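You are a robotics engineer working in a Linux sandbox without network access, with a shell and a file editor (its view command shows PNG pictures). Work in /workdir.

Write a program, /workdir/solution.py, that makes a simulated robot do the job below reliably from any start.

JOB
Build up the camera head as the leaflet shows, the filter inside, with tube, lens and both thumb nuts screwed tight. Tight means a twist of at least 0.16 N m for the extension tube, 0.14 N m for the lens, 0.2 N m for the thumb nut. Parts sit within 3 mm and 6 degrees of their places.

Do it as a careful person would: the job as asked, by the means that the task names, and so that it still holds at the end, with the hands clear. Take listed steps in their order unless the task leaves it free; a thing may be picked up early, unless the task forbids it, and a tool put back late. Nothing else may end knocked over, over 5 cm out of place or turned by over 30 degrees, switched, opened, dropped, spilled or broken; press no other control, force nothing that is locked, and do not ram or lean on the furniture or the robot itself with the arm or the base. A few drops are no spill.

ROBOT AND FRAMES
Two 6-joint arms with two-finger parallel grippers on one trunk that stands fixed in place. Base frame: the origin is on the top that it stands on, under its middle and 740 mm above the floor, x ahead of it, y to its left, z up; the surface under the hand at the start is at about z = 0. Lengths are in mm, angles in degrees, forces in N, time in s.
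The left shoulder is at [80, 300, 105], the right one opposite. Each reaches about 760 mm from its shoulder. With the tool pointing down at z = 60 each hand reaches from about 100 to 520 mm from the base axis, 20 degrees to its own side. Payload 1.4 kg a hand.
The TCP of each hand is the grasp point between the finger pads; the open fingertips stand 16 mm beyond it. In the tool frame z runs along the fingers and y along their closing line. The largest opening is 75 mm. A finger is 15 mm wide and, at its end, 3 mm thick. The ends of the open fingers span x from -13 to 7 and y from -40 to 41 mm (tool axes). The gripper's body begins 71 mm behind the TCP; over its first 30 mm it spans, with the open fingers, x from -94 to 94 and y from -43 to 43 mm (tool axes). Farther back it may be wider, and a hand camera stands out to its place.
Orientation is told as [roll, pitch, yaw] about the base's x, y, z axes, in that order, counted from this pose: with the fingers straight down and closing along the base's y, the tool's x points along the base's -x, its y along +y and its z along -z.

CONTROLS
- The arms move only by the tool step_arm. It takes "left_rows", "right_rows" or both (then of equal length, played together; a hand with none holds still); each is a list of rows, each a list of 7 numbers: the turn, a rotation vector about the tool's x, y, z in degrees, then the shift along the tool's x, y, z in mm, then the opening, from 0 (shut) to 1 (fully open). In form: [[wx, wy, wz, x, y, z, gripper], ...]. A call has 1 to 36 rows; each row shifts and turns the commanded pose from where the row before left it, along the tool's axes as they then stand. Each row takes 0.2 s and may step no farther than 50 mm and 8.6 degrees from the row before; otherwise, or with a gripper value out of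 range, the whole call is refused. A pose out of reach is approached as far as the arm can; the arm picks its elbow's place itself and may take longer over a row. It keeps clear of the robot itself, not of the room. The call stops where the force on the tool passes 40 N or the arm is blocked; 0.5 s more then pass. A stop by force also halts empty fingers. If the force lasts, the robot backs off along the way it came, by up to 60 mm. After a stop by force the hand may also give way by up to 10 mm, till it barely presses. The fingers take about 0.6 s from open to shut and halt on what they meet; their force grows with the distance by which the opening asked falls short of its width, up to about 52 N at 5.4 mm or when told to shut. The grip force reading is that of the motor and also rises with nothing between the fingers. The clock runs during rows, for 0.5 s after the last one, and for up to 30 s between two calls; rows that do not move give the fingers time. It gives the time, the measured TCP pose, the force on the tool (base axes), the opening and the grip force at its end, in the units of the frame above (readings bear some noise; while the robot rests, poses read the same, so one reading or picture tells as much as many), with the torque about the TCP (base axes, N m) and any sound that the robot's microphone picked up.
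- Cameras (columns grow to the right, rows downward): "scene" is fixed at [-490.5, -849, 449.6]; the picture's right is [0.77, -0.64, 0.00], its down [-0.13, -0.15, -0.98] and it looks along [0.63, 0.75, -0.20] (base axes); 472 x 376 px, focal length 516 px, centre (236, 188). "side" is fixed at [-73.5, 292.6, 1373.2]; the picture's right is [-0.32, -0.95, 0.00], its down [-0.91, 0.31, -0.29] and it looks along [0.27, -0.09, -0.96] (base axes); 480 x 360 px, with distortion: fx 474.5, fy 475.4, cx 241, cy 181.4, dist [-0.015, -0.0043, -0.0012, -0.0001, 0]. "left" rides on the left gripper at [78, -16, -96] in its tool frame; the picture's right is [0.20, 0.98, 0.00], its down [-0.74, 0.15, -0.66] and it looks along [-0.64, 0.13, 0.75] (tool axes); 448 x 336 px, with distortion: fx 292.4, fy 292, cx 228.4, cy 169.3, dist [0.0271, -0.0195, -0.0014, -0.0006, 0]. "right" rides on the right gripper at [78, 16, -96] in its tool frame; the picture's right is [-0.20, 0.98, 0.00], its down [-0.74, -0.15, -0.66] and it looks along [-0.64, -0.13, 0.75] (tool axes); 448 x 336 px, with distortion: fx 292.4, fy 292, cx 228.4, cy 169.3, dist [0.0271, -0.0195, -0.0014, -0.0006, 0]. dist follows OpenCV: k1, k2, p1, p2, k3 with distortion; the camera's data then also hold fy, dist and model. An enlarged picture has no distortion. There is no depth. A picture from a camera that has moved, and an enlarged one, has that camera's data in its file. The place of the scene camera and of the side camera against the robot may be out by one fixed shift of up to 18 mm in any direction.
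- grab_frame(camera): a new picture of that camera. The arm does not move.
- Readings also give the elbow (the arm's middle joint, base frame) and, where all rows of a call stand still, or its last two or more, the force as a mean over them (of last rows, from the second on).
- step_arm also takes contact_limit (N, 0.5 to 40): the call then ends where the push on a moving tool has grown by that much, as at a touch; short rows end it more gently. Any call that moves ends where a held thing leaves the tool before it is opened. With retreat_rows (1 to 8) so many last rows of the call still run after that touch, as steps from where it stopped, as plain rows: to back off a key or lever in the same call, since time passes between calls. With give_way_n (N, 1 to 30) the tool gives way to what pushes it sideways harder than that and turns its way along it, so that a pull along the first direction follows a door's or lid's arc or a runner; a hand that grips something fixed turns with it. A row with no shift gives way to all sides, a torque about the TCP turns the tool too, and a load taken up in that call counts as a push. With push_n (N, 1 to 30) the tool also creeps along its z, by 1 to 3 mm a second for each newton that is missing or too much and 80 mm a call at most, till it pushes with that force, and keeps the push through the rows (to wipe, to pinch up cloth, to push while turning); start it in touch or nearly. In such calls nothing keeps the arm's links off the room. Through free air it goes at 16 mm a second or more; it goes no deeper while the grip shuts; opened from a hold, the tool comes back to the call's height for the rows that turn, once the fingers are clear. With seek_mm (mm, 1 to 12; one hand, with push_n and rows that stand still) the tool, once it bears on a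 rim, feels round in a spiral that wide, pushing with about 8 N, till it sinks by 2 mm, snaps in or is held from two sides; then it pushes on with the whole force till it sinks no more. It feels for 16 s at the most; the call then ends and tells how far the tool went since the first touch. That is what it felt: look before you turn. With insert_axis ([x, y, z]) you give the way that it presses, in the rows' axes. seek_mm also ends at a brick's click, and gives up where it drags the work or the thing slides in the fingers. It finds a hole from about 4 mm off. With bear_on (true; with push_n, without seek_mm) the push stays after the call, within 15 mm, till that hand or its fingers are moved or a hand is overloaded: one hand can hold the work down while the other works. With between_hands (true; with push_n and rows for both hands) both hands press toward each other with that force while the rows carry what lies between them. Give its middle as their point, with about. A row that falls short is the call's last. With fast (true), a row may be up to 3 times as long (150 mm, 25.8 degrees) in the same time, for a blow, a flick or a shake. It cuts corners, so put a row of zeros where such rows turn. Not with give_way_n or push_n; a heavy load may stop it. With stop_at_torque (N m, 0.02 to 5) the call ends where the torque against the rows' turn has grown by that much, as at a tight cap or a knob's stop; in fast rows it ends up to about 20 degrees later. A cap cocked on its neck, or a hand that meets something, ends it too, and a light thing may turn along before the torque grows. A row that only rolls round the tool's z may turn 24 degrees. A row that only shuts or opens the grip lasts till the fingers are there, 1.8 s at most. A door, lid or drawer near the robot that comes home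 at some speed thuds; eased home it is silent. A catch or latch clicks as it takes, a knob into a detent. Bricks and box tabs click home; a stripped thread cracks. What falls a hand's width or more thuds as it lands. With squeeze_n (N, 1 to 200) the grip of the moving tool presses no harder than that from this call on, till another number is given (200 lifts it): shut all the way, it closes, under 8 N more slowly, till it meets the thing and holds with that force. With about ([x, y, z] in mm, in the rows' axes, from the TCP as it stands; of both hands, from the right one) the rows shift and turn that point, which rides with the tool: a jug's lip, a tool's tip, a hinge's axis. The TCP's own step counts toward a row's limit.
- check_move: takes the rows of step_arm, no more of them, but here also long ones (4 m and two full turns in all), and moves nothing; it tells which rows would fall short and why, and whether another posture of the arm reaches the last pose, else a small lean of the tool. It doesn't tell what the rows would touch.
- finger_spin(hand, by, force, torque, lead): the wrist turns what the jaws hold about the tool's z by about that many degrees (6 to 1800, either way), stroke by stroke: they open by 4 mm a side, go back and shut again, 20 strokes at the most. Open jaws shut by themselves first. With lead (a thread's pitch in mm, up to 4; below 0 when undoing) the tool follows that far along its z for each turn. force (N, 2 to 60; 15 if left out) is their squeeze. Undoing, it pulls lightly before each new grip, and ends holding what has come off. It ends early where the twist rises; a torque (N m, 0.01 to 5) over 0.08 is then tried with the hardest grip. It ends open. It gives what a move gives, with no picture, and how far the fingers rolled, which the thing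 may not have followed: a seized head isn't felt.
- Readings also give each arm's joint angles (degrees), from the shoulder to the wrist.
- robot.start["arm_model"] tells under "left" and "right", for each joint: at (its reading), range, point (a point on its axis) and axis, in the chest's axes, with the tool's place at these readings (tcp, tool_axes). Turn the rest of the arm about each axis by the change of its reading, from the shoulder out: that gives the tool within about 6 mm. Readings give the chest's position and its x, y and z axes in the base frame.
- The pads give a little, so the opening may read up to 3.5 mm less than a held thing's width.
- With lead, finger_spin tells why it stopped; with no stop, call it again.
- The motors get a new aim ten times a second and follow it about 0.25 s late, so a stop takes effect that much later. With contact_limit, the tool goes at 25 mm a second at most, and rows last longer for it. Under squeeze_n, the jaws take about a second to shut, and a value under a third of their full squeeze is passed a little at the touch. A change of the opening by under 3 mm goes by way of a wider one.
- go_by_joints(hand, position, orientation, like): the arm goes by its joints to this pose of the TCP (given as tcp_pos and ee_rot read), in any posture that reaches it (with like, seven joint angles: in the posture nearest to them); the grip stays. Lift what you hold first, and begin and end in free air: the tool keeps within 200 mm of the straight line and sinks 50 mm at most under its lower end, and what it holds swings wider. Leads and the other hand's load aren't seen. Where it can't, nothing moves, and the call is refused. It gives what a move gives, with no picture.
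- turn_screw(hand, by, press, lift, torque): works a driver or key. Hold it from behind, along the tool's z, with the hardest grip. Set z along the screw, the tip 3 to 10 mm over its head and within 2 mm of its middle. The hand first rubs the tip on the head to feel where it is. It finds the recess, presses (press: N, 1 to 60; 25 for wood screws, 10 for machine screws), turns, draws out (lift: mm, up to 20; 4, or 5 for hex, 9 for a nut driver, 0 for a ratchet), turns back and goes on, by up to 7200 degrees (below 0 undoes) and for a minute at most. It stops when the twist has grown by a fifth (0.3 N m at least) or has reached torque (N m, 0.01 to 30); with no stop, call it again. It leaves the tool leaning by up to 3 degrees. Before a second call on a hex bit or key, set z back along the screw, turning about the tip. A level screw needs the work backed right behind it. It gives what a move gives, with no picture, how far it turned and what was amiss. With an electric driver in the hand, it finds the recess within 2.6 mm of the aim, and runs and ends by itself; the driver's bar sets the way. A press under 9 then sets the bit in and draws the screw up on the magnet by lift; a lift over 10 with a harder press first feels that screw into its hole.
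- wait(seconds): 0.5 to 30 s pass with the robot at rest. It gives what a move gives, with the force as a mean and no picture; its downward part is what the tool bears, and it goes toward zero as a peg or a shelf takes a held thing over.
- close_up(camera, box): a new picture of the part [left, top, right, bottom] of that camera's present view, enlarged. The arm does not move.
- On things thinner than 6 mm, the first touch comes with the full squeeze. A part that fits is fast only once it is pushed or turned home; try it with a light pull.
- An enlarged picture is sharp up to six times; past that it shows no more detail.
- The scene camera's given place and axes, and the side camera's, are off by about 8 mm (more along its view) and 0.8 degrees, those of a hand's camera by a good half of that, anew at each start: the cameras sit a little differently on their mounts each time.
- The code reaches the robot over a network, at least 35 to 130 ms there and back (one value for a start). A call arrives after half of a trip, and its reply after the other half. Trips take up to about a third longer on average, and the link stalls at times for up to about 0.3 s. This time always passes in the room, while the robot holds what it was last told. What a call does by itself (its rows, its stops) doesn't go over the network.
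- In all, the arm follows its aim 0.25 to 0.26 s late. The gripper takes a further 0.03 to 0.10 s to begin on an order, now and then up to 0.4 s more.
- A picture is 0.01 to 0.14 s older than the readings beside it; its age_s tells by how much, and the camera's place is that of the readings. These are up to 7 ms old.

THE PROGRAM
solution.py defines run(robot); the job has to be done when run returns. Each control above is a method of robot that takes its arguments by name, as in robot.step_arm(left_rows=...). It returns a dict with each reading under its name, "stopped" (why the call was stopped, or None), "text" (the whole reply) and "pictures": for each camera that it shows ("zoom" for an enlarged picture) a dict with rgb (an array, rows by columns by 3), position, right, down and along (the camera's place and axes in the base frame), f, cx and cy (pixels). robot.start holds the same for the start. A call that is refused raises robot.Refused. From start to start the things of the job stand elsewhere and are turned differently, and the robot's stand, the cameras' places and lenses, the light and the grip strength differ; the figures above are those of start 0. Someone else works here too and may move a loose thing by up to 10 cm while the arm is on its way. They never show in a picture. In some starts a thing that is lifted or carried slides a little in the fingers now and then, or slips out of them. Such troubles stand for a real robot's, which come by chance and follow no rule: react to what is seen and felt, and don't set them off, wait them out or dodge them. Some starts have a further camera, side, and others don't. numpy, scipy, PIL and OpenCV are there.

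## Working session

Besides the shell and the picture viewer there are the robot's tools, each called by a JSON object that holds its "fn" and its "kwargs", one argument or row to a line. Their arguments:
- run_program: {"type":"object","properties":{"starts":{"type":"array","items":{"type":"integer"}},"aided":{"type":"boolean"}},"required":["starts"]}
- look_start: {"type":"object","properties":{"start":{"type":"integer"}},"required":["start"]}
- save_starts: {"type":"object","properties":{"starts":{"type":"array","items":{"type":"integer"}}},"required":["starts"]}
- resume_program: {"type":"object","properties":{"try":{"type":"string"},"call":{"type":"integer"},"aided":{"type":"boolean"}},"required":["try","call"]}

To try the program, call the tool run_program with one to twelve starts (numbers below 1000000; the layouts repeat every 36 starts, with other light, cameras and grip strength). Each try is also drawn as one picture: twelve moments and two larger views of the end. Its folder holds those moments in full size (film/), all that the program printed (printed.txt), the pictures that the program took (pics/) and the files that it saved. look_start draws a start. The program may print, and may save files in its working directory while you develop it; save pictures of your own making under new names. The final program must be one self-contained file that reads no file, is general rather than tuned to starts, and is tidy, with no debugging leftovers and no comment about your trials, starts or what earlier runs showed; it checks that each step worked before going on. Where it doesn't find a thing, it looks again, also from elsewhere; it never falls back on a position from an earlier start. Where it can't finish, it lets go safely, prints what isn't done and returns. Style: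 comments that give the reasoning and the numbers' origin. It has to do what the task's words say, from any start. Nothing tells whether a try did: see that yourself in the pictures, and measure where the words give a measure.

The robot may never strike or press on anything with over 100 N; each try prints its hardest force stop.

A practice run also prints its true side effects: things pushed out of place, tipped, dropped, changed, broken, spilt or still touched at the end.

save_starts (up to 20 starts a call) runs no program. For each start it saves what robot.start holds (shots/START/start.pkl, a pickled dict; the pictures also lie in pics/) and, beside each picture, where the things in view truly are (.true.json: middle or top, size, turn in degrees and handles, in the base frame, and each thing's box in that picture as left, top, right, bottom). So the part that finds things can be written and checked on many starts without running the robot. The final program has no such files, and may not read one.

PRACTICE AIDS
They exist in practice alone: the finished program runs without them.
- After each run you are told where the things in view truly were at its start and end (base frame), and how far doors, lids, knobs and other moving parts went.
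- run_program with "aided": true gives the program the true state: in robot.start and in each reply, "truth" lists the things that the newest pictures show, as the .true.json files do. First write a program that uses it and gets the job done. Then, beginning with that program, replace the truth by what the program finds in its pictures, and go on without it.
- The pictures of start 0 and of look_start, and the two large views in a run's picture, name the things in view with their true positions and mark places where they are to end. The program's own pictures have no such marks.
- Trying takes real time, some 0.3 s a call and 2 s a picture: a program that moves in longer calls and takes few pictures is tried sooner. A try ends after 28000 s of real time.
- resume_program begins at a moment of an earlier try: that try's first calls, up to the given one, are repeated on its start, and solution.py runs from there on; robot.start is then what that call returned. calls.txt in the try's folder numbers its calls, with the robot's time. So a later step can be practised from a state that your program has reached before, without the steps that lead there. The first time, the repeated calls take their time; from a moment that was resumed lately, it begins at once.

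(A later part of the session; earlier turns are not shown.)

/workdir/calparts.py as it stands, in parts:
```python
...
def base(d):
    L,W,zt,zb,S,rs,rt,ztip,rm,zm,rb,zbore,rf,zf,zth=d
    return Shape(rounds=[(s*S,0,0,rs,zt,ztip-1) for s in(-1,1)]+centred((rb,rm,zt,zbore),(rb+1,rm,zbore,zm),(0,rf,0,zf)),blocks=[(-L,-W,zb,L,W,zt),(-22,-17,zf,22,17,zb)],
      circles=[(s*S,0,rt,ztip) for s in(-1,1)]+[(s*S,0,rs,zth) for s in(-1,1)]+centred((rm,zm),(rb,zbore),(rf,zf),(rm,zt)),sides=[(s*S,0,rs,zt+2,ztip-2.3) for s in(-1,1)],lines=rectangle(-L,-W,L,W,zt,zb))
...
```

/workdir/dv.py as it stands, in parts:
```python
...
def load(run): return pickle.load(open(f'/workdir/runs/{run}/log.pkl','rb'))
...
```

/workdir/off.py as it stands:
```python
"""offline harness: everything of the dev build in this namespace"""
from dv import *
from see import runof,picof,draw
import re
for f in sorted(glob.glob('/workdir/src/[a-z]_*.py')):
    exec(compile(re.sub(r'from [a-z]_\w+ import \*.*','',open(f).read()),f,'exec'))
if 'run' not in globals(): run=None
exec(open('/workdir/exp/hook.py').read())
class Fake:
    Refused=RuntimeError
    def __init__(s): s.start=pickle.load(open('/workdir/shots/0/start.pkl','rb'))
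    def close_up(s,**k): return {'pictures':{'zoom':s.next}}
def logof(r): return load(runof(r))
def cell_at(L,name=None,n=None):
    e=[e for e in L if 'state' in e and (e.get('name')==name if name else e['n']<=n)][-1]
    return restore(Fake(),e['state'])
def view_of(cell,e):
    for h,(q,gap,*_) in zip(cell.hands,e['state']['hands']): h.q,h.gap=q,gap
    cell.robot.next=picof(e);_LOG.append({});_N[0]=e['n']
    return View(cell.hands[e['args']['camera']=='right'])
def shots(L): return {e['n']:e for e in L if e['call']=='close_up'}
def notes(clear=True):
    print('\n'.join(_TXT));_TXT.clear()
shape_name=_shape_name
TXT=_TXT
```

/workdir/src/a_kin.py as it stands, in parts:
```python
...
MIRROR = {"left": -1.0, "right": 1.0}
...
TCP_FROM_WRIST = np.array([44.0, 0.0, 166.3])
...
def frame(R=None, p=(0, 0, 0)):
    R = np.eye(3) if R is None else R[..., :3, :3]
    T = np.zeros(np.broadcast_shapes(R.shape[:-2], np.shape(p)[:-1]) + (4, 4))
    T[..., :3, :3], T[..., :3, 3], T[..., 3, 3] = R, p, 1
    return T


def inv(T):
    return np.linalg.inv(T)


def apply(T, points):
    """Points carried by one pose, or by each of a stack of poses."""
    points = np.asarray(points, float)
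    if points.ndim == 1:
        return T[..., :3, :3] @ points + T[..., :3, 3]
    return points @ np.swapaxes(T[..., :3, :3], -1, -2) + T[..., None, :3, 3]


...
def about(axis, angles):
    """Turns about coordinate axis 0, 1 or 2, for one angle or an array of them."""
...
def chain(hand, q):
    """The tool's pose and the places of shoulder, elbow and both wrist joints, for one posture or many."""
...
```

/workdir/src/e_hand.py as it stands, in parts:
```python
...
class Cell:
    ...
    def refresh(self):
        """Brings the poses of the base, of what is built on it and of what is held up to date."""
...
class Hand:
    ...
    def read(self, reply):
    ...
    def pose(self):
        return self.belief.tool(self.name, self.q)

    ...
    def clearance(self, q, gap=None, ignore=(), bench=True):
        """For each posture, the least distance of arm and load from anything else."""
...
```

View /workdir/v/a.png

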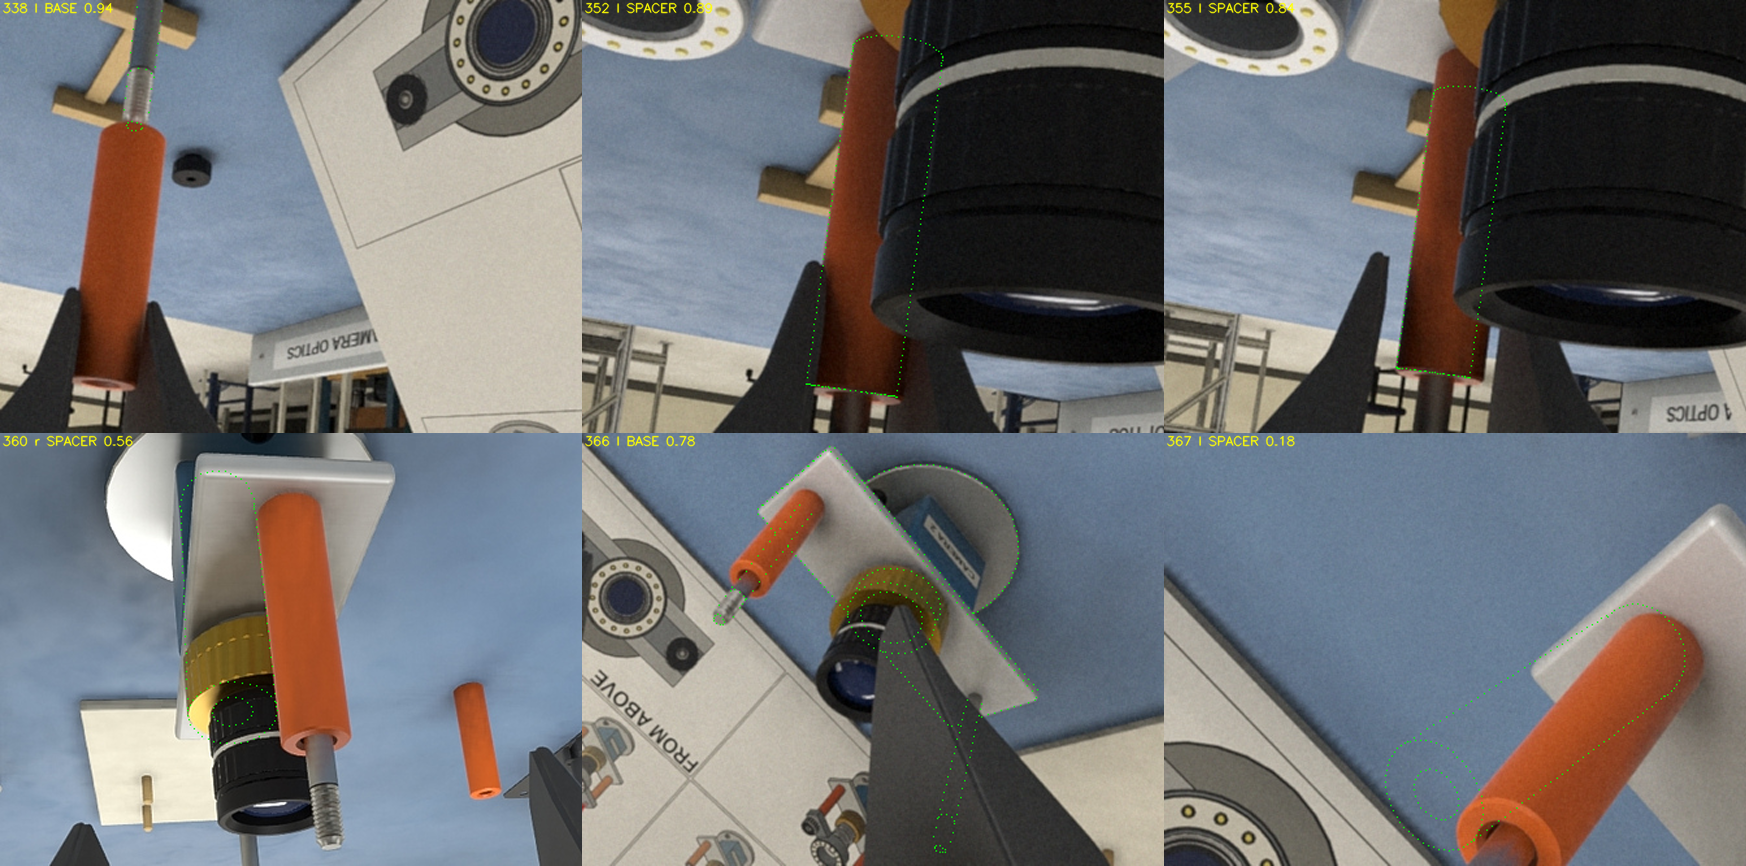

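```bash
cd /workdir; ./nt 024_start154 "^\[534 " 32 150; ./nt 024_start175 "^\[339 " 26 150; python3 calls.py 024_start154 2>/dev/null | head -0; cat calls.py; python3 see.py 024_start154 534:557 -s1.3; cp v/a.png v/b.png;  python3 see.py 024_start175 339:362 -s1.3; python3 -c "
import cv2,numpy as np
a=cv2.imread('v/a.png');b=cv2.imread('v/b.png');cv2.imwrite('v/c.png',np.vstack([b,a]))"
```

```text
534 plans [('left', (1.58)), ('right', (2.42))]
534 PLAN thumb nut right True lean 25.00 [14. 42. 80. 65. 67. 72.] [15. 9. 100. 64. 67. 106.]
536 r NUT 0.70 153 at [413.4 -98.1 -0.8] tilt 6.14 moved [-1.3 -1.3 -0.2]
538 r NUT 0.66 220 at [414.8 -95.7 -1.5] tilt 0.52 moved [1.4 2.4 -0.7]
538 settle [13.25 9.91 -28.78] 7.15
539 settle [14.42 9.81 -29.55] 4.43
540 settle [14.34 10.23 -29.33] 4.27
541 settle [14.23 10.13 -29.23] 4.30
542 settle [14.28 10.15 -29.03] 4.39
543 settle [14.32 10.18 -29.03] 4.47
544 settle [14.39 10.12 -28.83] 4.51
545 settle [14.26 10.39 -28.82] 4.52
548 r NUT 0.71 213 at [413.5 -94.6 -3.2] tilt 0.84 moved [-1.3 1.2 -1.7]
548 settle [13.51 11.01 -46.1] 4.50
549 settle [13.56 11.05 -45.95] 4.52
550 settle [13.55 11.05 -45.95] 4.62
551 settle [13.56 11.07 -45.98] 4.54
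552 settle [13.55 11.22 -45.98] 4.70
553 settle [13.55 11.21 -45.9] 5.02
554 settle [13.66 11.04 -46.02] 4.66
555 settle [13.5 11.17 -45.81] 4.83
557 TROUBLE the jaws did not shut squarely on the thumb nut
563 r BASE 0.92 77 at [364.2 -49.2 2.5] tilt 0.30 moved [-1.7 -1.3 2.5] c 3
564 r NUT 0.78 180 at [414.5 -96.7 -0.8] tilt 0.13 moved [0.8 -2.2 2.4]
566 plans [('left', (1.58)), ('right', (2.2))]
566 PLAN thumb nut right True lean 25.00 [14. 41. 80. 65. 67. 72.] [51. 11. 97. 67. 116. -101.]
568 r NUT 0.69 154 at [413.7 -97.8 -0.7] tilt 6.91 moved [-0.8 -1.1 0.]
570 r NUT 0.61 181 at [415.2 -99.1 -1.9] tilt 13.87 moved [1.6 -1.3 -1.2]
570 settle [17.61 8.22 -28.6] 10.01
571 settle [18.45 8.5 -27.71] 4.59
572 settle [18.45 8.53 -27.69] 4.61
573 settle [18.45 8.57 -27.56] 4.50
574 settle [18.45 8.58 -27.55] 4.49
339 plans [('left', (1.51)), ('right', (-8.26))]
339 PLAN spacer left True lean 40.00 [39. 15. 126. 75. 87. -4.] [-1. -10. 135. 43. 49. 98.]
341 l SPACER 0.96 111 at [130.2 244.1 0.2] tilt 0.52 moved [-1.5 0. -0.2]
343 l SPACER 0.96 183 at [130. 244.5 0.5] tilt 0.63 moved [-0.6 0.4 0.3]
343 settle [-8.99 8.38 1.26] 4.52
344 settle [-9.02 8.35 1.37] 4.51
345 settle [-9.13 8.14 1.29] 4.51
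346 settle [-9.02 8.27 1.38] 4.48
347 settle [-9.24 7.91 1.26] 4.41
348 settle [-8.8 8.31 1.26] 4.38
349 settle [-9.14 7.94 1.15] 4.39
350 settle [-9.13 8.04 0.96] 4.39
353 l SPACER 0.96 175 at [127.5 245.8 -1.9] tilt 1.47 moved [-2.9 1.3 -2.4]
353 settle [-10. 8.5 -17.78] 4.28
354 settle [-10.27 8.62 -13.65] 5.37
355 settle [-10.82 8.84 -12.46] 5.67
356 settle [-10.71 9.06 -12.33] 5.76
357 settle [-10.99 8.86 -11.93] 5.77
358 settle [-10.89 9.35 -11.43] 6.05
359 settle [-11.22 9. -11.15] 6.06
360 settle [-10.96 9.59 -10.92] 6.14
362 TROUBLE the jaws did not shut squarely on the spacer
369 r SPACER 0.97 161 at [133.8 243.8 1.] tilt 0.69 moved [5.3 -1.6 2.9]
372 plans [('left', (1.38)), ('right', (-8.16))]
372 PLAN spacer left True lean 40.00 [39. 16. 125. 76. 87. -4.] [62. -9. 133. 45. 127. -105.]
374 l SPACER 0.96 110 at [130.3 243.5 0.5] tilt 0.60 moved [-3.5 -0.3 -0.5]
376 l SPACER 0.97 183 at [127.9 244.1 0.7] tilt 0.93 moved [-2.8 0.7 0.2]
from off import *
L=logof(sys.argv[1]);lo,hi=map(int,sys.argv[2].split(':'))
for e in L:
    if lo<=e['n']<=hi and e['call'] in('step_arm','go_by_joints','wait'):
        h=e['args'].get('hand') or ('left' if 'left_rows' in e['args'] else 'right');r=e['reply']
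        print(e['n'],e['call'][:4],h[0],len(e['args'].get(h+'_rows',[])),r['clock'],r[h+'_tcp_pos'],'F',r.get(h+'_mean force',r[h+'_force']),'T',r[h+'_torque'],'gap',r[h+'_finger_gap'],r[h+'_grip_force'],(r['stopped'] or '')[:110])
```

View /workdir/v/c.png

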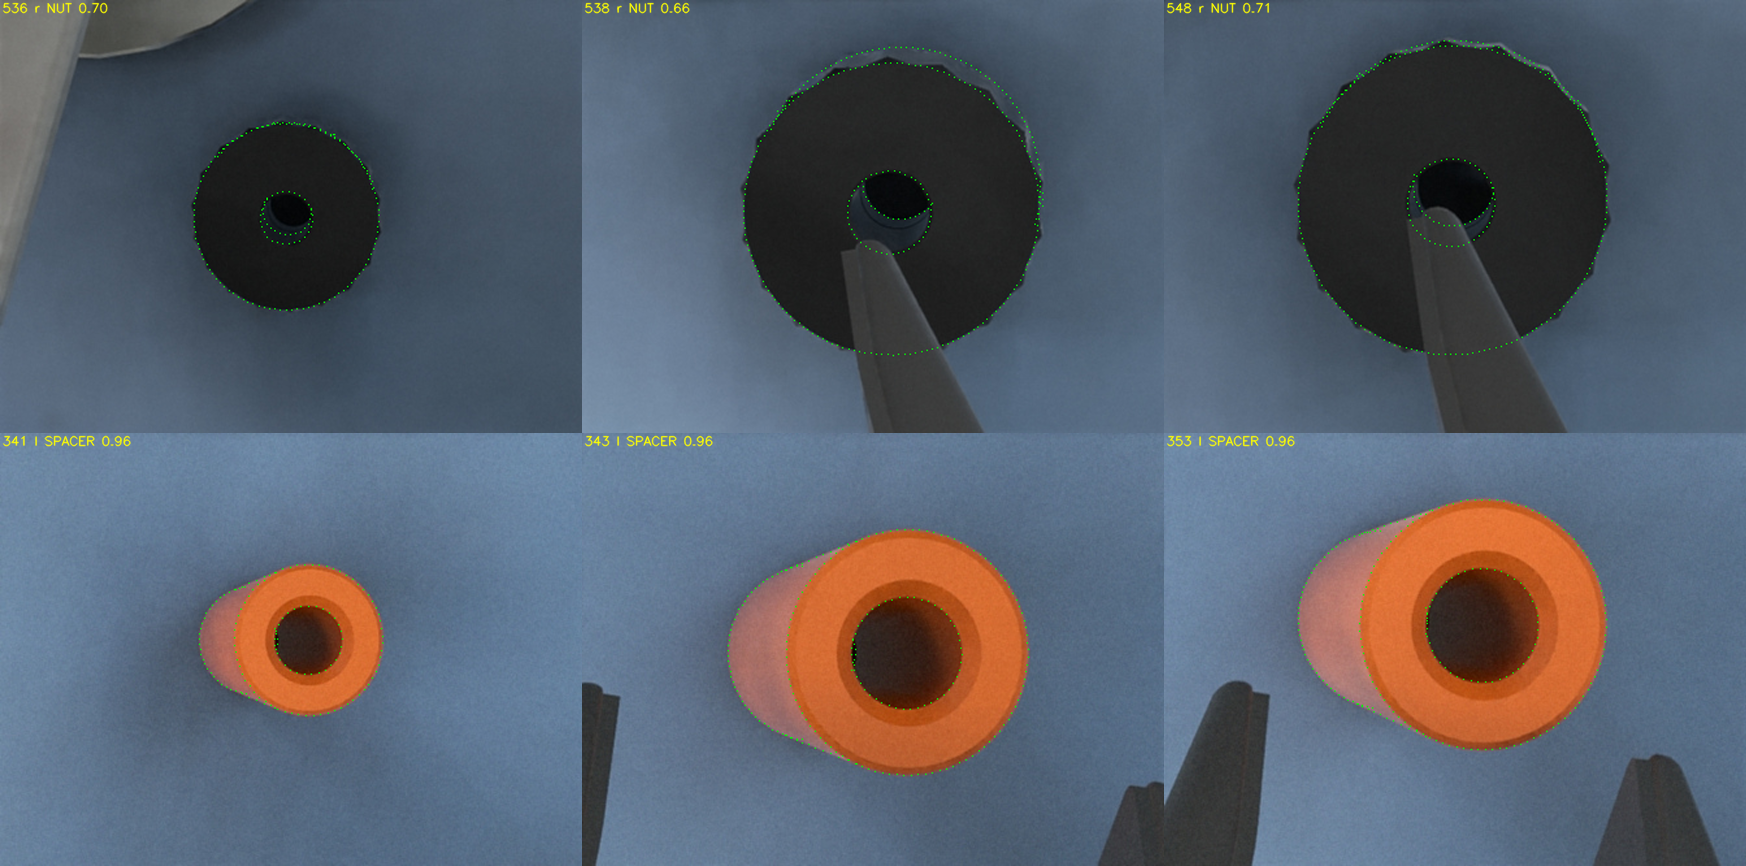

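```bash
cd /workdir; python3 calls.py 024_start154 534:557 | cut -c1-170; python3 calls.py 024_start175 339:362 | cut -c1-170; python3 - <<'E'
from off import *
for r,n in (('024_start154',540),('024_start175',345)):
    L=logof(r)
    e=[e for e in L if e['n']==n and e['call']=='step_arm'][0]
    print(e['args']);print(e['reply']['text'][:1500])
E
grep -n -B12 -A3 "STOPPED.*force" runs/024_start154/notes.txt | cut -c1-170
```

```text
534 go_b r 0 1020.8 [250.5, -243.6, 357.7] F [0.7, -0.5, -0.1] T [-0.04, -0.08, 0.01] gap 64.6 0.1 
535 step r 15 1025.2 [420.9, -101.4, 64.9] F [-5.5, -2.9, 0.2] T [-0.06, 0.01, 0.03] gap 74.6 1.0 
537 step r 7 1028.1 [406.4, -109.0, 61.9] F [3.9, -4.9, 12.5] T [-0.09, 0.28, 0.12] gap 33.7 2.7 
539 step r 7 1030.3 [405.4, -111.1, 61.8] F [0.6, -6.6, 13.2] T [-0.21, 0.37, 0.09] gap 32.1 2.1 
540 step r 7 1032.2 [405.3, -111.0, 61.6] F [3.4, -8.7, 15.7] T [-0.1, 0.32, 0.11] gap 32.1 2.9 
541 step r 7 1034.2 [405.4, -110.9, 61.5] F [2.8, -8.8, 16.1] T [-0.11, 0.35, 0.12] gap 32.1 2.9 
542 step r 7 1036.2 [405.3, -110.8, 61.3] F [-1.0, -9.8, 15.3] T [-0.06, 0.24, 0.15] gap 32.1 2.0 
543 step r 7 1038.1 [405.3, -110.9, 61.3] F [-0.3, -8.0, 16.7] T [-0.13, 0.28, 0.15] gap 32.1 2.8 
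544 step r 7 1040.1 [405.2, -110.8, 61.1] F [-1.1, -9.3, 15.1] T [-0.11, 0.31, 0.09] gap 32.1 2.8 
545 step r 7 1042.1 [405.2, -110.8, 61.1] F [-0.3, -8.7, 15.0] T [-0.1, 0.35, 0.13] gap 32.1 2.1 
546 step r 7 1044.0 [405.2, -110.8, 61.1] F [3.1, -9.3, 16.6] T [-0.13, 0.36, 0.12] gap 32.1 2.3 
547 step r 13 1047.2 [405.2, -111.0, 60.5] F [1.9, -9.6, 21.6] T [-0.28, 0.42, 0.21] gap 32.1 3.1 
549 step r 8 1049.5 [405.1, -111.1, 60.3] F [2.6, -11.6, 22.9] T [-0.25, 0.38, 0.21] gap 32.3 2.7 
550 step r 8 1051.9 [405.1, -111.1, 60.3] F [6.5, -11.7, 24.8] T [-0.24, 0.53, 0.17] gap 32.1 2.4 
551 step r 8 1054.1 [405.0, -111.2, 60.3] F [-1.1, -11.1, 21.9] T [-0.27, 0.4, 0.15] gap 32.1 2.6 
552 step r 8 1056.2 [405.1, -111.3, 60.3] F [1.6, -11.2, 22.5] T [-0.25, 0.4, 0.2] gap 32.3 2.7 
553 step r 8 1058.4 [405.1, -111.3, 60.2] F [4.5, -11.2, 23.6] T [-0.24, 0.46, 0.22] gap 32.1 2.3 
554 step r 8 1060.5 [404.9, -111.2, 60.3] F [-1.7, -11.9, 22.0] T [-0.28, 0.46, 0.1] gap 32.1 2.5 
555 step r 8 1062.7 [405.1, -111.2, 60.1] F [2.3, -11.2, 23.1] T [-0.26, 0.42, 0.23] gap 32.1 2.7 
556 step r 8 1064.9 [405.1, -111.4, 60.2] F [1.4, -10.7, 22.3] T [-0.28, 0.4, 0.22] gap 32.3 2.6 
557 step r 2 1067.4 [393.6, -117.5, 61.2] F [0.28, -13.05, 23.41] T [-0.17, 0.21, 0.09] gap 0.3 34.9 
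339 go_b l 0 730.6 [250.4, 241.7, 359.6] F [0.5, 1.0, -4.0] T [0.05, -0.08, -0.02] gap 21.9 0.1 
340 step l 35 741.0 [151.0, 216.2, 62.0] F [-1.5, 1.5, 7.5] T [-0.13, -0.04, -0.03] gap 75.0 0.0 
342 step l 6 743.0 [151.4, 217.1, 62.3] F [-2.5, -1.1, 6.2] T [-0.3, -0.18, -0.02] gap 35.0 0.0 
344 step l 6 744.9 [151.4, 217.1, 62.2] F [-2.0, -2.8, 7.6] T [-0.18, -0.11, -0.01] gap 22.0 0.1 
345 step l 6 746.7 [151.5, 217.3, 62.3] F [-1.5, -2.3, 6.8] T [-0.19, -0.08, -0.02] gap 22.0 0.1 
346 step l 6 748.5 [151.5, 217.3, 62.2] F [-3.7, -3.1, 6.3] T [-0.13, -0.18, 0.02] gap 22.0 0.1 
347 step l 6 750.2 [151.6, 217.5, 62.3] F [-2.6, -4.0, 7.5] T [-0.15, -0.15, 0.01] gap 22.0 0.0 
348 step l 6 752.0 [151.2, 217.2, 62.3] F [-3.7, -2.5, 8.2] T [-0.14, -0.18, -0.02] gap 22.0 0.2 
349 step l 6 753.8 [151.6, 217.6, 62.4] F [-3.4, -3.6, 6.2] T [-0.13, -0.15, 0.0] gap 22.0 0.0 
350 step l 6 755.5 [151.5, 217.4, 62.6] F [-1.7, -3.1, 6.2] T [-0.19, -0.14, -0.03] gap 22.0 0.3 
351 step l 6 757.3 [151.5, 217.5, 62.5] F [-2.0, -4.1, 7.0] T [-0.12, -0.12, 0.01] gap 22.0 0.2 
352 step l 8 759.5 [150.2, 217.7, 56.9] F [-4.1, -1.0, 14.5] T [0.17, 0.2, -0.03] gap 22.0 0.0 
354 step l 6 761.4 [150.6, 217.6, 53.1] F [-3.5, -2.9, 14.6] T [0.16, 0.22, 0.0] gap 22.0 0.1 
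355 step l 6 763.2 [151.2, 217.4, 52.0] F [-4.1, -1.0, 15.2] T [0.12, 0.22, -0.02] gap 22.0 0.1 
356 step l 6 765.0 [151.2, 217.3, 51.9] F [-5.4, -0.4, 14.8] T [0.18, 0.15, 0.0] gap 22.0 0.0 
357 step l 6 766.8 [151.5, 217.5, 51.5] F [-5.4, -0.5, 14.9] T [0.1, 0.21, 0.02] gap 22.0 0.0 
358 step l 6 768.5 [151.3, 216.9, 51.1] F [-5.4, -0.7, 13.9] T [0.14, 0.16, -0.03] gap 22.0 0.0 
359 step l 7 770.5 [151.7, 217.3, 50.8] F [-5.9, -0.2, 13.5] T [0.08, 0.2, 0.0] gap 22.0 0.0 
360 step l 7 772.5 [151.5, 216.8, 50.6] F [-6.0, 0.7, 15.3] T [0.12, 0.15, 0.0] gap 22.0 0.1 
361 step l 7 774.4 [151.7, 217.0, 50.6] F [-5.6, -0.4, 14.0] T [0.05, 0.15, 0.03] gap 22.0 0.0 
362 step l 2 776.2 [151.6, 216.8, 50.3] F [-5.41, -0.4, 14.61] T [0.07, 0.15, -0.01] gap 0.0 0.1 
{'right_rows': [[np.float64(2.8), np.float64(1.9), np.float64(2.4), np.float64(11.1), np.float64(-15.8), np.float64(-21.8), 0.4266666666666667], [np.float64(-0.4), np.float64(-0.5), np.float64(-0.4), np.float64(-1.8), np.float64(3.1), np.float64(4.4), 0.4266666666666667], [np.float64(-0.6), np.float64(-0.7), np.float64(-0.6), np.float64(-2.6), np.float64(4.6), np.float64(6.6), 0.4266666666666667], [np.float64(-0.6), np.float64(-0.8), np.float64(-0.6), np.float64(-2.6), np.float64(4.6), np.float64(6.7), 0.4266666666666667], [np.float64(-0.4), np.float64(-0.4), np.float64(-0.4), np.float64(-1.6), np.float64(2.9), np.float64(4.5), 0.4266666666666667], [np.float64(-0.2), np.float64(-0.3), np.float64(-0.2), np.float64(-0.8), np.float64(1.5), np.float64(2.3), 0.4266666666666667], [np.float64(-0.0), np.float64(0.0), np.float64(0.0), np.float64(0.0), np.float64(0.0), np.float64(-0.0), 0.4266666666666667]], 'squeeze_n': 25.0}
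clock: 1032.2
left_tcp_pos: [251.0, 242.2, 354.6]
left_ee_rot: [-44.2, 7.8, 90.5]
left_force: [0.0, 0.4, 1.0]
left_torque: [0.0, -0.03, -0.06]
left_finger_gap: 22.1
left_grip_force: 0.1
left_joint angles: [-0.6, -35.3, 0.0, 87.0, 83.9, 84.4, 95.4]
left_elbow: [-72.0, 299.0, 321.0]
right_tcp_pos: [405.3, -111.0, 61.6]
right_ee_rot: [-3.2, 26.4, -61.6]
right_force: [3.4, -8.7, 15.7]
right_torque: [-0.1, 0.32, 0.11]
right_finger_gap: 32.1
right_grip_force: 2.9
right_joint angles: [13.0, 38.5, 0.0, 76.4, 76.0, 65.6, 71.5]
right_elbow: [239.0, -259.0, 312.2]
right joints allow a turn about the tool's z of: [40.0, -200.0]
chest position: [0.0, 0.1, 104.9]
chest axes: [[1.0, 0.0, 0.0002], [0.0, 1.0, -0.0001], [-0.0002, 0.0001, 1.0]]
stops so far: 1, the hardest at 40 N
{'left_rows': [[np.float64(-0.1), np.float64(-3.9), np.float64(1.0), np.float64(-8.8), np.float64(-1.8), np.float64(-6.2), 0.29333333333333333], [np.float64(-0.1), np.float64(1.0), np.float64(-0.4), np.float64(2.4), np.float64(0.9), np.float64(1.4), 0.29333333333333333], [np.float64(0.1), np.float64(1.5), np.float64(-0.4), np.float64(3.5), np.float64(0.6), np.float64(2.2), 0.29333333333333333], [np.float64(0.1), np.float64(1.0), np.float64(-0.2), np.float64(2.3), np.float64(0.2), np.float64(1.5), 0.29333333333333333], [np.float64(0.1), np.float64(0.5), np.float64(-0.1), np.float64(1.2), np.float64(0.1), np.float64(0.7), 0.29333333333333333], [np.float64(-0.0), np.float64(-0.0), np.float64(0.0), np.float64(-0.0), np.float64(0.0), np.float64(-0.0), 0.29333333333333333]], 'squeeze_n': 25.0}
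clock: 746.7
left_tcp_pos: [151.5, 217.3, 62.3]
left_ee_rot: [-5.6, 31.4, -43.9]
left_force: [-1.5, -2.3, 6.8]
left_torque: [-0.19, -0.08, -0.02]
left_finger_gap: 22.0
left_grip_force: 0.1
left_joint angles: [39.3, 10.0, 0.0, 122.6, 79.2, 86.8, -3.9]
left_elbow: [110.9, 258.0, 365.1]
right_tcp_pos: [248.8, -242.2, 360.9]
right_ee_rot: [45.1, 7.2, -90.2]
right_force: [-0.1, -0.3, 0.1]
right_torque: [0.01, -0.04, -0.05]
right_finger_gap: 74.7
right_grip_force: 0.0
right_joint angles: [0.0, -35.1, 0.0, 85.3, 84.4, 85.1, 95.3]
right_elbow: [-72.0, -300.0, 321.0]
left joints allow a turn about the tool's z of: [100.0, -110.0]
the left forearm leant on something, up to 14 N
chest position: [-0.1, -0.0, 105.0]
chest axes: [[1.0, 0.0, 0.0001], [0.0, 1.0, 0.0001], [-0.0001, -0.0001, 1.0]]
166-[119 220s]       settle [ -8.76  -9.57 -32.92] 4.86
167-[120 222s]       settle [ -8.85  -9.46 -32.83] 5.15
168-[121 224s]       settle [ -8.65  -9.69 -32.62] 5.11
169-[124 229s]    fit 124 right FILTER 0.94 291 at [ 321.5 -122.9   -6.9] tilt 1.48 moved [-1.9 -1.1 -4.2]
170-[124 229s]       settle [ -9.99 -10.24 -46.26] 5.42
171-[125 232s]       settle [ -9.14  -9.28 -44.85] 5.91
172-[126 234s]       settle [ -9.46  -9.58 -45.34] 6.13
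173-[127 236s]       settle [ -9.88  -9.77 -45.83] 6.27
174-[128 238s]       settle [ -9.79  -9.88 -45.83] 6.35
175-[129 240s]       settle [-10.59 -10.48 -46.42] 6.49
176-[130 242s]       settle [ -9.93 -10.15 -45.73] 6.30
177-[131 245s]       settle [-10.26 -10.51 -46.22] 6.47
178:[133 249s] STOPPED stopped in row 1 (right hand): the force on the tool passed its limit at 40 N (the readings are from after the stop); the commanded pose is now the
179-[134 250s] TROUBLE the right arm stopped: stopped in row 1 (right hand): the force on the tool passed its limit at 40 N (the readings are from after the stop); the co
180-[141 267s]    fit 141 right FILTER 0.92 228 at [ 322.3 -119.7   -1. ] tilt 0.43 moved [0.6 3.2 5.9]
181-[143 273s] plans [('left', np.float64(1.42)), ('right', np.float64(1.82)), ('right', np.float64(1.92)), ('right', np.float64(1.92)), ('right', np.float64(1.92))]
```

```bash
cd /workdir; cat > t43.py <<'E'
from dv import *
import collections,re
known=('clock','left_','right_','chest','stops so far','left joints allow','right joints allow')
for d in sorted(sum([glob.glob(f'/workdir/runs/{a}*') for a in sys.argv[1:]],[])):
    r=os.path.basename(d)
    try: L=load(r)
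    except Exception as ex: continue
    c=collections.defaultdict(list)
    for e in L:
        if e['call'] in('step_arm','go_by_joints'):
            for line in e['reply']['text'].splitlines():
                if not line.startswith(known) and 'torque grew' not in line: c[re.sub(r'-?[\d.]+','#',line)[:110]].append((e['n'],re.findall(r'[\d.]+',line)[-1:]))
    for k,v in c.items():
        if 'go_by' in k or 'joints' in k and len(v)>10: continue
        print(r,k,len(v),v[0][0],'-',v[-1][0],max([float(x[1][0]) for x in v if x[1] and x[1][0]!='.'],default=''))
E
python3 t43.py 024_start150 | head -20
```

```text
(no output)
```

```bash
cd /workdir; python3 t43.py 021 022 023 024; cat > t44.py <<'E'
import sys,glob,re,numpy as np
for f in sorted(sum([glob.glob(f'/workdir/runs/{a}*/notes.txt') for a in sys.argv[1:]],[])):
    plan='';run=[]
    for l in list(open(f))+['']:
        m=re.match(r'\[(\d+) .*settle \[(.*)\] ([\d.]+)',l)
        if m: run.append((int(m[1]),np.array(m[2].split(),float),float(m[3])));continue
        if len(run)>=6 and np.linalg.norm(run[-1][1])>2: print(f.split('/')[-2],run[0][0],len(run),run[-1][1].round(),run[-1][2],plan)
        run=[]
        if ' PLAN ' in l: plan=re.sub(' +',' ',l.split('PLAN')[1].strip())[:90]
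E
python3 t44.py 021 022 023 024
```

```text
021_start108 left hand out of reach, approached as far as the arm can: row # (row #: the arm can't take that pose from this 3 219 - 562 4.0
021_start111 right hand out of reach, approached as far as the arm can: row # (row #: the arm can't take that pose from thi 1 537 - 537 3.0
021_start112 right hand out of reach, approached as far as the arm can: row # (row #: the arm can't take that pose from thi 2 327 - 569 4.0
021_start119 stopped in row # (left hand): the held thing left the tool; the commanded pose is now the measured one 1 241 - 241 8.0
023_start132 stopped in row # (left hand): the held thing left the tool; the commanded pose is now the measured one 1 396 - 396 8.0
024_start154 stopped in row # (right hand): the force on the tool passed its limit at # N (the readings are from after the  1 133 - 133 40.0
024_start159 left hand out of reach, approached as far as the arm can: row # (row #: the arm would meet the robot's body; s 1 1216 - 1216 2.0
024_start163 heard: thud 1 296 - 296 
024_start163 stopped in row # (left hand): the held thing left the tool; the commanded pose is now the measured one 1 296 - 296 21.0
024_start175 the left forearm leant on something, up to # N 66 340 - 428 31.0
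024_start175 hardest press of base, trunk or arm so far: # N 229 418 - 705 31.0
021_start108 473 8 [ 2. -1.  1.] 0.96 thumb nut left True lean 35.00 [ 57. 12. 117. 40. 125. 74.] [ 32. 14. 88. 57. 62. -51.]
021_start113 438 8 [-2. -1. -1.] 0.31 ring light right True lean 40.00 [ 15. 41. 77. 52. 53. -65.] [ 38. 29. 73. 57. 59. -45.]
021_start113 452 8 [-1.  1.  2.] 0.53 ring light right True lean 40.00 [ 15. 41. 77. 52. 53. -65.] [ 38. 29. 73. 57. 59. -45.]
021_start113 472 8 [1. 1. 3.] 0.62 ring light right True lean 40.00 [ 15. 41. 77. 52. 53. -65.] [ 38. 29. 73. 57. 59. -45.]
021_start113 482 8 [1. 2. 2.] 1.15 ring light right True lean 40.00 [ 15. 41. 77. 52. 53. -65.] [ 38. 29. 73. 57. 59. -45.]
021_start115 140 8 [-2. -1.  1.] 0.62 filter right True lean 15.00 [ 33. 46. 63. 59. 80. -33.] [38. 24. 86. 56. 88. 0.]
021_start116 509 8 [ 1. -2.  3.] 0.59 thumb nut left True lean 40.00 [ 65. 43. 71. 44. 54. -61.] [ 23. -17. 121. 35. 105. 18.]
021_start117 424 8 [-2.  2. -1.] 0.45 spacer left True lean 35.00 [ 29. 30. 87. 30. 106. 24.] [53. 29. 76. 38. 92. 4.]
021_start117 506 8 [1. 1. 1.] 0.21 ring light right True lean 35.00 [ 36. -28. 152. 38. 117. 47.] [ 29. 18. 85. 62. 58. -59.]
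021_start117 676 8 [-4.  3. -4.] 0.98 thumb nut left True lean 20.00 [ 52. 25. 96. 54. 70. -77.] [44. 25. 70. 64. 91. 5.]
021_start119 282 8 [ 1. -1. -1.] 0.71 lens left True lean 60.00 [ 20. 42. 82. 57. 129. -50.] [ 27. -22. 145. 8. 132. 31.]
022_start120 714 8 [12.  1.  8.] 3.43 ring light right True lean 35.00 [ 28. 39. 78. 70. 54. -96.] [47. 20. 85. 42. 87. 0.]
022_start120 724 8 [12.  2.  8.] 3.4 ring light right True lean 35.00 [ 28. 39. 78. 70. 54. -96.] [47. 20. 85. 42. 87. 0.]
022_start120 734 8 [13.  0.  7.] 3.7 ring light right True lean 35.00 [ 28. 39. 78. 70. 54. -96.] [47. 20. 85. 42. 87. 0.]
022_start120 744 8 [12. -0.  7.] 3.57 ring light right True lean 35.00 [ 28. 39. 78. 70. 54. -96.] [47. 20. 85. 42. 87. 0.]
022_start120 841 8 [-1.  0.  3.] 0.5 ring light right True lean 40.00 [ 83. 1. 129. 7. 120. 5.] [ 29. 33. 78. 64. 49. 104.]
022_start120 851 8 [1. 1. 3.] 0.35 ring light right True lean 40.00 [ 83. 1. 129. 7. 120. 5.] [ 29. 33. 78. 64. 49. 104.]
022_start121 434 8 [-2. -2.  0.] 0.8 ring light right True lean 30.00 [-30. -23. 148. 43. 53. -59.] [ 42. 19. 81. 67. 62. -64.]
022_start121 454 8 [0. 1. 2.] 0.51 ring light right True lean 30.00 [-30. -23. 148. 43. 53. -59.] [ 42. 19. 81. 67. 62. -64.]
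022_start122 353 8 [-2. -0. -1.] 0.25 spacer left True lean 25.00 [ 22. 13. 105. 59. 64. -84.] [42. 19. 88. 48. 85. -5.]
022_start125 408 8 [ -1.  -2. -10.] 1.48 ring light right False lean 40.00 [ 47. 48. 61. 49. 64. -44.] [ 66. -21. 152. 12. 107. 20.
022_start125 465 8 [-0. -0. -2.] 0.71 ring light left True lean 40.00 [ 44. 26. 100. 63. 131. 108.] [ 7. -8. 116. 44. 60. -44.]
022_start125 493 8 [ -2.  -4. -10.] 1.41 ring light right False lean 40.00 [ 52. 34. 91. 16. 80. -13.] [ 44. -13. 146. 22. 58. -49.
022_start126 235 8 [ 1. -1.  2.] 0.4 lens left True lean 20.00 [ 44. -12. 135. 45. 102. 42.] [47. 38. 59. 66. 87. -4.]
023_start133 293 8 [-2. -1. -2.] 0.51 lens right True lean 25.00 [41. 49. 55. 52. 98. 22.] [ 24. 2. 108. 46. 83. -13.]
023_start133 572 8 [ 0.  1. -3.] 0.81 thumb nut left True lean 35.00 [ 41. 37. 80. 46. 56. -64.] [ 58. 33. 59. 59. 114. 45.]
023_start134 256 8 [ 1. -1.  1.] 0.4 lens left True lean 35.00 [ 51. 11. 118. 19. 86. -3.] [ 63. 36. 64. 65. 120. 60.]
023_start135 328 8 [-0. -1. -3.] 1.07 spacer left True lean 40.00 [ 33. 11. 114. 26. 63. -40.] [ 54. 28. 81. 34. 100. 9.]
023_start138 262 8 [-1. -2. -0.] 0.11 lens left True lean 10.00 [-25. -11. 134. 49. 94. 19.] [28. 19. 86. 67. 93. 21.]
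023_start138 448 8 [1. 1. 2.] 0.41 ring light right True lean 35.00 [ 62. 16. 109. 45. 56. -82.] [57. 31. 66. 43. 96. 11.]
023_start138 458 8 [2. 0. 2.] 0.27 ring light right True lean 35.00 [ 62. 16. 109. 45. 56. -82.] [57. 31. 66. 43. 96. 11.]
023_start139 304 8 [-2.  1. -6.] 0.31 spacer left True lean 50.00 [ 16. -10. 154. 38. 51. 74.] [ 53. -13. 135. 6. 106. 11.]
023_start141 261 8 [-1.  1. -4.] 0.48 lens left True lean 30.00 [15. 29. 90. 28. 96. 16.] [ 55. 43. 50. 52. 81. -10.]
023_start143 395 6 [ 0. -1.  2.] 0.38 ring light left True lean 25.00 [ 40. 49. 59. 39. 82. -33.] [ 3. -1. 104. 60. 68. -51.]
024_start154 114 8 [ -9. -10. -33.] 5.11 filter right True lean 10.00 [ 48. 10. 120. 46. 101. -102.] [ 50. 24. 89. 65. 101. -101.]
024_start154 124 8 [-10. -11. -46.] 6.47 filter right True lean 10.00 [ 48. 10. 120. 46. 101. -102.] [ 50. 24. 89. 65. 101. -101.]
024_start154 201 8 [-2.  1. -4.] 0.42 extension tube left True lean 15.00 [22. 34. 83. 48. 96. 19.] [ 49. 41. 57. 67. 83. -31.]
024_start154 225 8 [ 0. -0.  2.] 0.4 extension tube left True lean 15.00 [22. 34. 83. 48. 96. 19.] [ 49. 41. 57. 67. 83. -31.]
024_start154 538 8 [ 14.  10. -29.] 4.52 thumb nut right True lean 25.00 [14. 42. 80. 65. 67. 72.] [ 15. 9. 100. 64. 67. 106.]
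024_start154 548 8 [ 14.  11. -46.] 4.83 thumb nut right True lean 25.00 [14. 42. 80. 65. 67. 72.] [ 15. 9. 100. 64. 67. 106.]
024_start154 570 8 [ 18.   9. -28.] 4.26 thumb nut right True lean 25.00 [14. 41. 80. 65. 67. 72.] [ 51. 11. 97. 67. 116. -101.]
024_start154 595 8 [ 18.   3. -31.] 2.3 thumb nut right True lean 25.00 [14. 42. 80. 65. 67. 72.] [ 15. 9. 100. 64. 67. 106.]
024_start154 605 8 [ 16.   7. -49.] 6.37 thumb nut right True lean 25.00 [14. 42. 80. 65. 67. 72.] [ 15. 9. 100. 64. 67. 106.]
024_start154 627 8 [ 17.   5. -30.] 2.82 thumb nut right True lean 25.00 [14. 42. 79. 66. 67. 71.] [ 51. 11. 97. 67. 116. -101.]
024_start154 637 8 [ 16.   7. -48.] 6.51 thumb nut right True lean 25.00 [14. 42. 79. 66. 67. 71.] [ 51. 11. 97. 67. 116. -101.]
024_start159 672 8 [ 1.  1. -3.] 0.36 spacer left True lean 45.00 [ -9. -16. 150. 52. 41. -81.] [ 69. 17. 111. 51. 134. -89.]
024_start159 816 8 [-0.  1. -4.] 1.21 spacer left True lean 60.00 [-24. -7. 152. 53. 59. 84.] [ 65. 13. 109. 50. 149. 82.]
024_start159 867 8 [2. 0. 2.] 0.65 spacer left True lean 60.00 [-24. -7. 152. 53. 59. 84.] [ 65. 13. 109. 50. 149. 82.]
024_start159 1082 8 [ 4. -0. -1.] 0.9 spacer left True lean 70.00 [ 19. -22. 146. 49. 72. -46.] [ 73. 19. 132. 14. 158. -105.]
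024_start159 1132 8 [ 0. -0.  3.] 0.59 spacer left True lean 70.00 [ 19. -22. 146. 49. 72. -46.] [ 73. 19. 132. 14. 158. -105.]
024_start162 311 8 [ 0. -0.  3.] 0.56 lens left True lean 20.00 [ 44. -12. 135. 45. 102. 41.] [47. 38. 59. 66. 87. -4.]
024_start175 138 8 [ 2. -1.  1.] 0.7 extension tube left True lean 5.00 [39. 36. 78. 57. 91. 42.] [ 42. 14. 97. 60. 85. -42.]
024_start175 299 8 [-2.  1. -8.] 0.7 spacer left True lean 50.00 [ 17. -10. 155. 37. 51. 75.] [ 53. -13. 135. 6. 106. 11.]
024_start175 343 8 [-9.  8.  1.] 4.39 spacer left True lean 40.00 [ 39. 15. 126. 75. 87. -4.] [ -1. -10. 135. 43. 49. 98.]
024_start175 353 8 [-11.  10. -11.] 6.14 spacer left True lean 40.00 [ 39. 15. 126. 75. 87. -4.] [ -1. -10. 135. 43. 49. 98.]
024_start175 376 8 [-15.  11.   6.] 5.53 spacer left True lean 40.00 [ 39. 16. 125. 76. 87. -4.] [ 62. -9. 133. 45. 127. -105.]
024_start175 386 8 [-16.  12.  -7.] 7.12 spacer left True lean 40.00 [ 39. 16. 125. 76. 87. -4.] [ 62. -9. 133. 45. 127. -105.]
024_start175 407 8 [-11.   3.  -2.] 3.96 spacer left True lean 40.00 [ 39. 15. 126. 75. 87. -4.] [ -1. -10. 135. 43. 49. 98.]
024_start175 417 8 [-12.   5. -14.] 5.59 spacer left True lean 40.00 [ 39. 15. 126. 75. 87. -4.] [ -1. -10. 135. 43. 49. 98.]
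```

```bash
cd /workdir; cat > t45.py <<'E'
from off import *
def at(r,n):
    L=logof(r);cell=cell_at(L,n=n);e=[e for e in L if e['n']==n and e['call']=='step_arm'][0]
    for h in cell.hands: h.read(e['reply'])
    cell.unmapped.clear();cell.refresh()
    return cell,cell.hands['right_rows' in e['args']]
if __name__=='__main__':
  for r,ns in (('024_start154',(115,125,131,537,549,571,596,606,628)),('024_start175',(340,345,355,377,387,408,418)),('022_start120',(715,735)),('022_start125',(410,495))):
    for n in ns:
        cell,h=at(r,n);T=inv(h.pose)
        tops=apply(cell.base.pose,[(-56,0,131),(56,0,131),(0,0,106)])
        w=chain(h.name,h.q)[1][-1];Tw=inv(frame(h.pose[:3,:3]@about(2,-MIRROR[h.name]*h.q[5]),apply(h.pose,-TCP_FROM_WRIST)))
        print(r,n,h.gap,'clear',h.clearance([h.q],ignore=[t for t in cell.things if t.kind and t.on_base is None]).round(1),'tool',apply(T,tops).round().astype(int).tolist(),'wrist',apply(Tw,tops).round().astype(int).tolist())
E
python3 t45.py; ls runs/024_start175/film | head -30
```

```text
024_start154 115 40.0 clear [-1.1] tool [[42, -30, -58], [-14, -127, -63], [9, -76, -37]] wrist [[-48, -78, 108], [-130, -1, 103], [-86, -35, 130]]
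024_start154 125 40.0 clear [-1.8] tool [[45, -33, -62], [-11, -130, -67], [11, -79, -40]] wrist [[-52, -80, 104], [-134, -4, 99], [-90, -37, 126]]
024_start154 131 40.0 clear [-2.6] tool [[45, -32, -60], [-10, -129, -65], [11, -78, -39]] wrist [[-50, -80, 106], [-133, -5, 101], [-88, -37, 128]]
024_start154 537 33.75 clear [0.5] tool [[46, -39, -49], [139, 16, -17], [83, -9, -10]] wrist [[63, 76, 118], [36, 180, 149], [44, 120, 156]]
024_start154 549 32.25 clear [-1.5] tool [[52, -33, -48], [141, 20, -4], [85, -5, -4]] wrist [[61, 81, 118], [38, 182, 163], [45, 121, 163]]
024_start154 571 32.0 clear [-0.3] tool [[36, -39, -55], [133, 13, -37], [78, -9, -22]] wrist [[55, 70, 112], [23, 176, 129], [33, 117, 144]]
024_start154 596 32.0 clear [-0.1] tool [[26, -32, -60], [122, 25, -48], [70, -3, -29]] wrist [[44, 63, 107], [6, 167, 118], [24, 111, 137]]
024_start154 606 32.0 clear [-1.5] tool [[51, -31, -45], [137, 22, 3], [81, -4, 0]] wrist [[61, 79, 121], [39, 178, 169], [45, 117, 167]]
024_start154 628 32.5 clear [0.1] tool [[31, -36, -56], [127, 20, -40], [74, -6, -24]] wrist [[51, 66, 110], [16, 172, 127], [30, 114, 143]]
024_start175 340 75.0 clear [18.6] tool [[-161, -43, -188], [-103, 44, -148], [-147, 1, -148]] wrist [[-113, -52, -22], [-63, 40, 18], [-102, -7, 18]]
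024_start175 345 22.0 clear [15.7] tool [[-161, -46, -188], [-104, 42, -148], [-147, -2, -148]] wrist [[-113, -54, -22], [-63, 38, 18], [-103, -9, 18]]
024_start175 355 22.0 clear [13.7] tool [[-159, -47, -194], [-102, 42, -155], [-145, -2, -154]] wrist [[-111, -55, -27], [-61, 38, 11], [-100, -9, 13]]
024_start175 377 22.5 clear [19.8] tool [[-158, -46, -186], [-101, 42, -147], [-144, -2, -146]] wrist [[-110, -55, -20], [-60, 38, 19], [-99, -9, 20]]
024_start175 387 22.5 clear [11.4] tool [[-156, -45, -191], [-98, 43, -154], [-141, -1, -151]] wrist [[-109, -54, -24], [-57, 39, 13], [-97, -8, 15]]
024_start175 408 22.0 clear [15.1] tool [[-157, -58, -188], [-105, 33, -148], [-146, -13, -148]] wrist [[-109, -65, -21], [-63, 29, 18], [-101, -19, 18]]
024_start175 418 22.0 clear [14.5] tool [[-157, -55, -193], [-103, 36, -155], [-144, -10, -153]] wrist [[-109, -62, -27], [-61, 32, 11], [-99, -16, 13]]
022_start120 715 56.75 clear [16.1] tool [[20, -47, -11], [-29, 32, 52], [15, -8, 37]] wrist [[69, -39, 155], [12, 34, 218], [59, -1, 203]]
022_start120 735 56.75 clear [17.5] tool [[21, -47, -11], [-27, 32, 52], [16, -9, 37]] wrist [[71, -39, 155], [13, 34, 218], [61, -2, 203]]
022_start125 410 75.0 clear [0.5] tool [[-75, 16, -64], [-166, 6, 0], [-106, 11, -11]] wrist [[-11, 33, 103], [-85, 88, 166], [-38, 50, 155]]
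022_start125 495 75.0 clear [6.6] tool [[-86, 3, -63], [-164, 46, 5], [-108, 25, -10]] wrist [[-40, 13, 103], [-106, 72, 172], [-57, 39, 156]]
00_0s.png
01_44s.png
02_107s.png
03_180s.png
04_259s.png
05_374s.png
06_527s.png
07_741s.png
08_968s.png
09_1205s.png
10_1412s.png
11_1655s.png
```

```bash
cd /workdir; ls exp; ls runs | head -30; python3 - <<'E'
import cv2
a=cv2.imread('/workdir/start0/pics/000_scene.png');print(a.shape)
cv2.imwrite('/workdir/v/b.png',cv2.resize(a,None,fx=3,fy=3,interpolation=cv2.INTER_CUBIC))
E
```

```text
a_kin_old.py
arm0.py
e1.py
e10.py
e11.py
e12.py
e13.py
e2.py
e3.py
e4.py
e5.py
e6.py
e7.py
e8.py
e9.py
h_work_old.py
hook.py
none.py
ready.py
util.py
003_start0
004_start0
005_start0
005_start36
005_start72
006_start0
007_start1
008_start42
008_start43
008_start47
008_start52
008_start64
008_start66
009_start0
010_start0
010_start28
010_start7
011_start0
011_start28
011_start7
012_start12
012_start2
012_start9
013_start0
013_start2
013_start9
014_start0
014_start2
014_start9
015_start0
(376, 472, 3)
```

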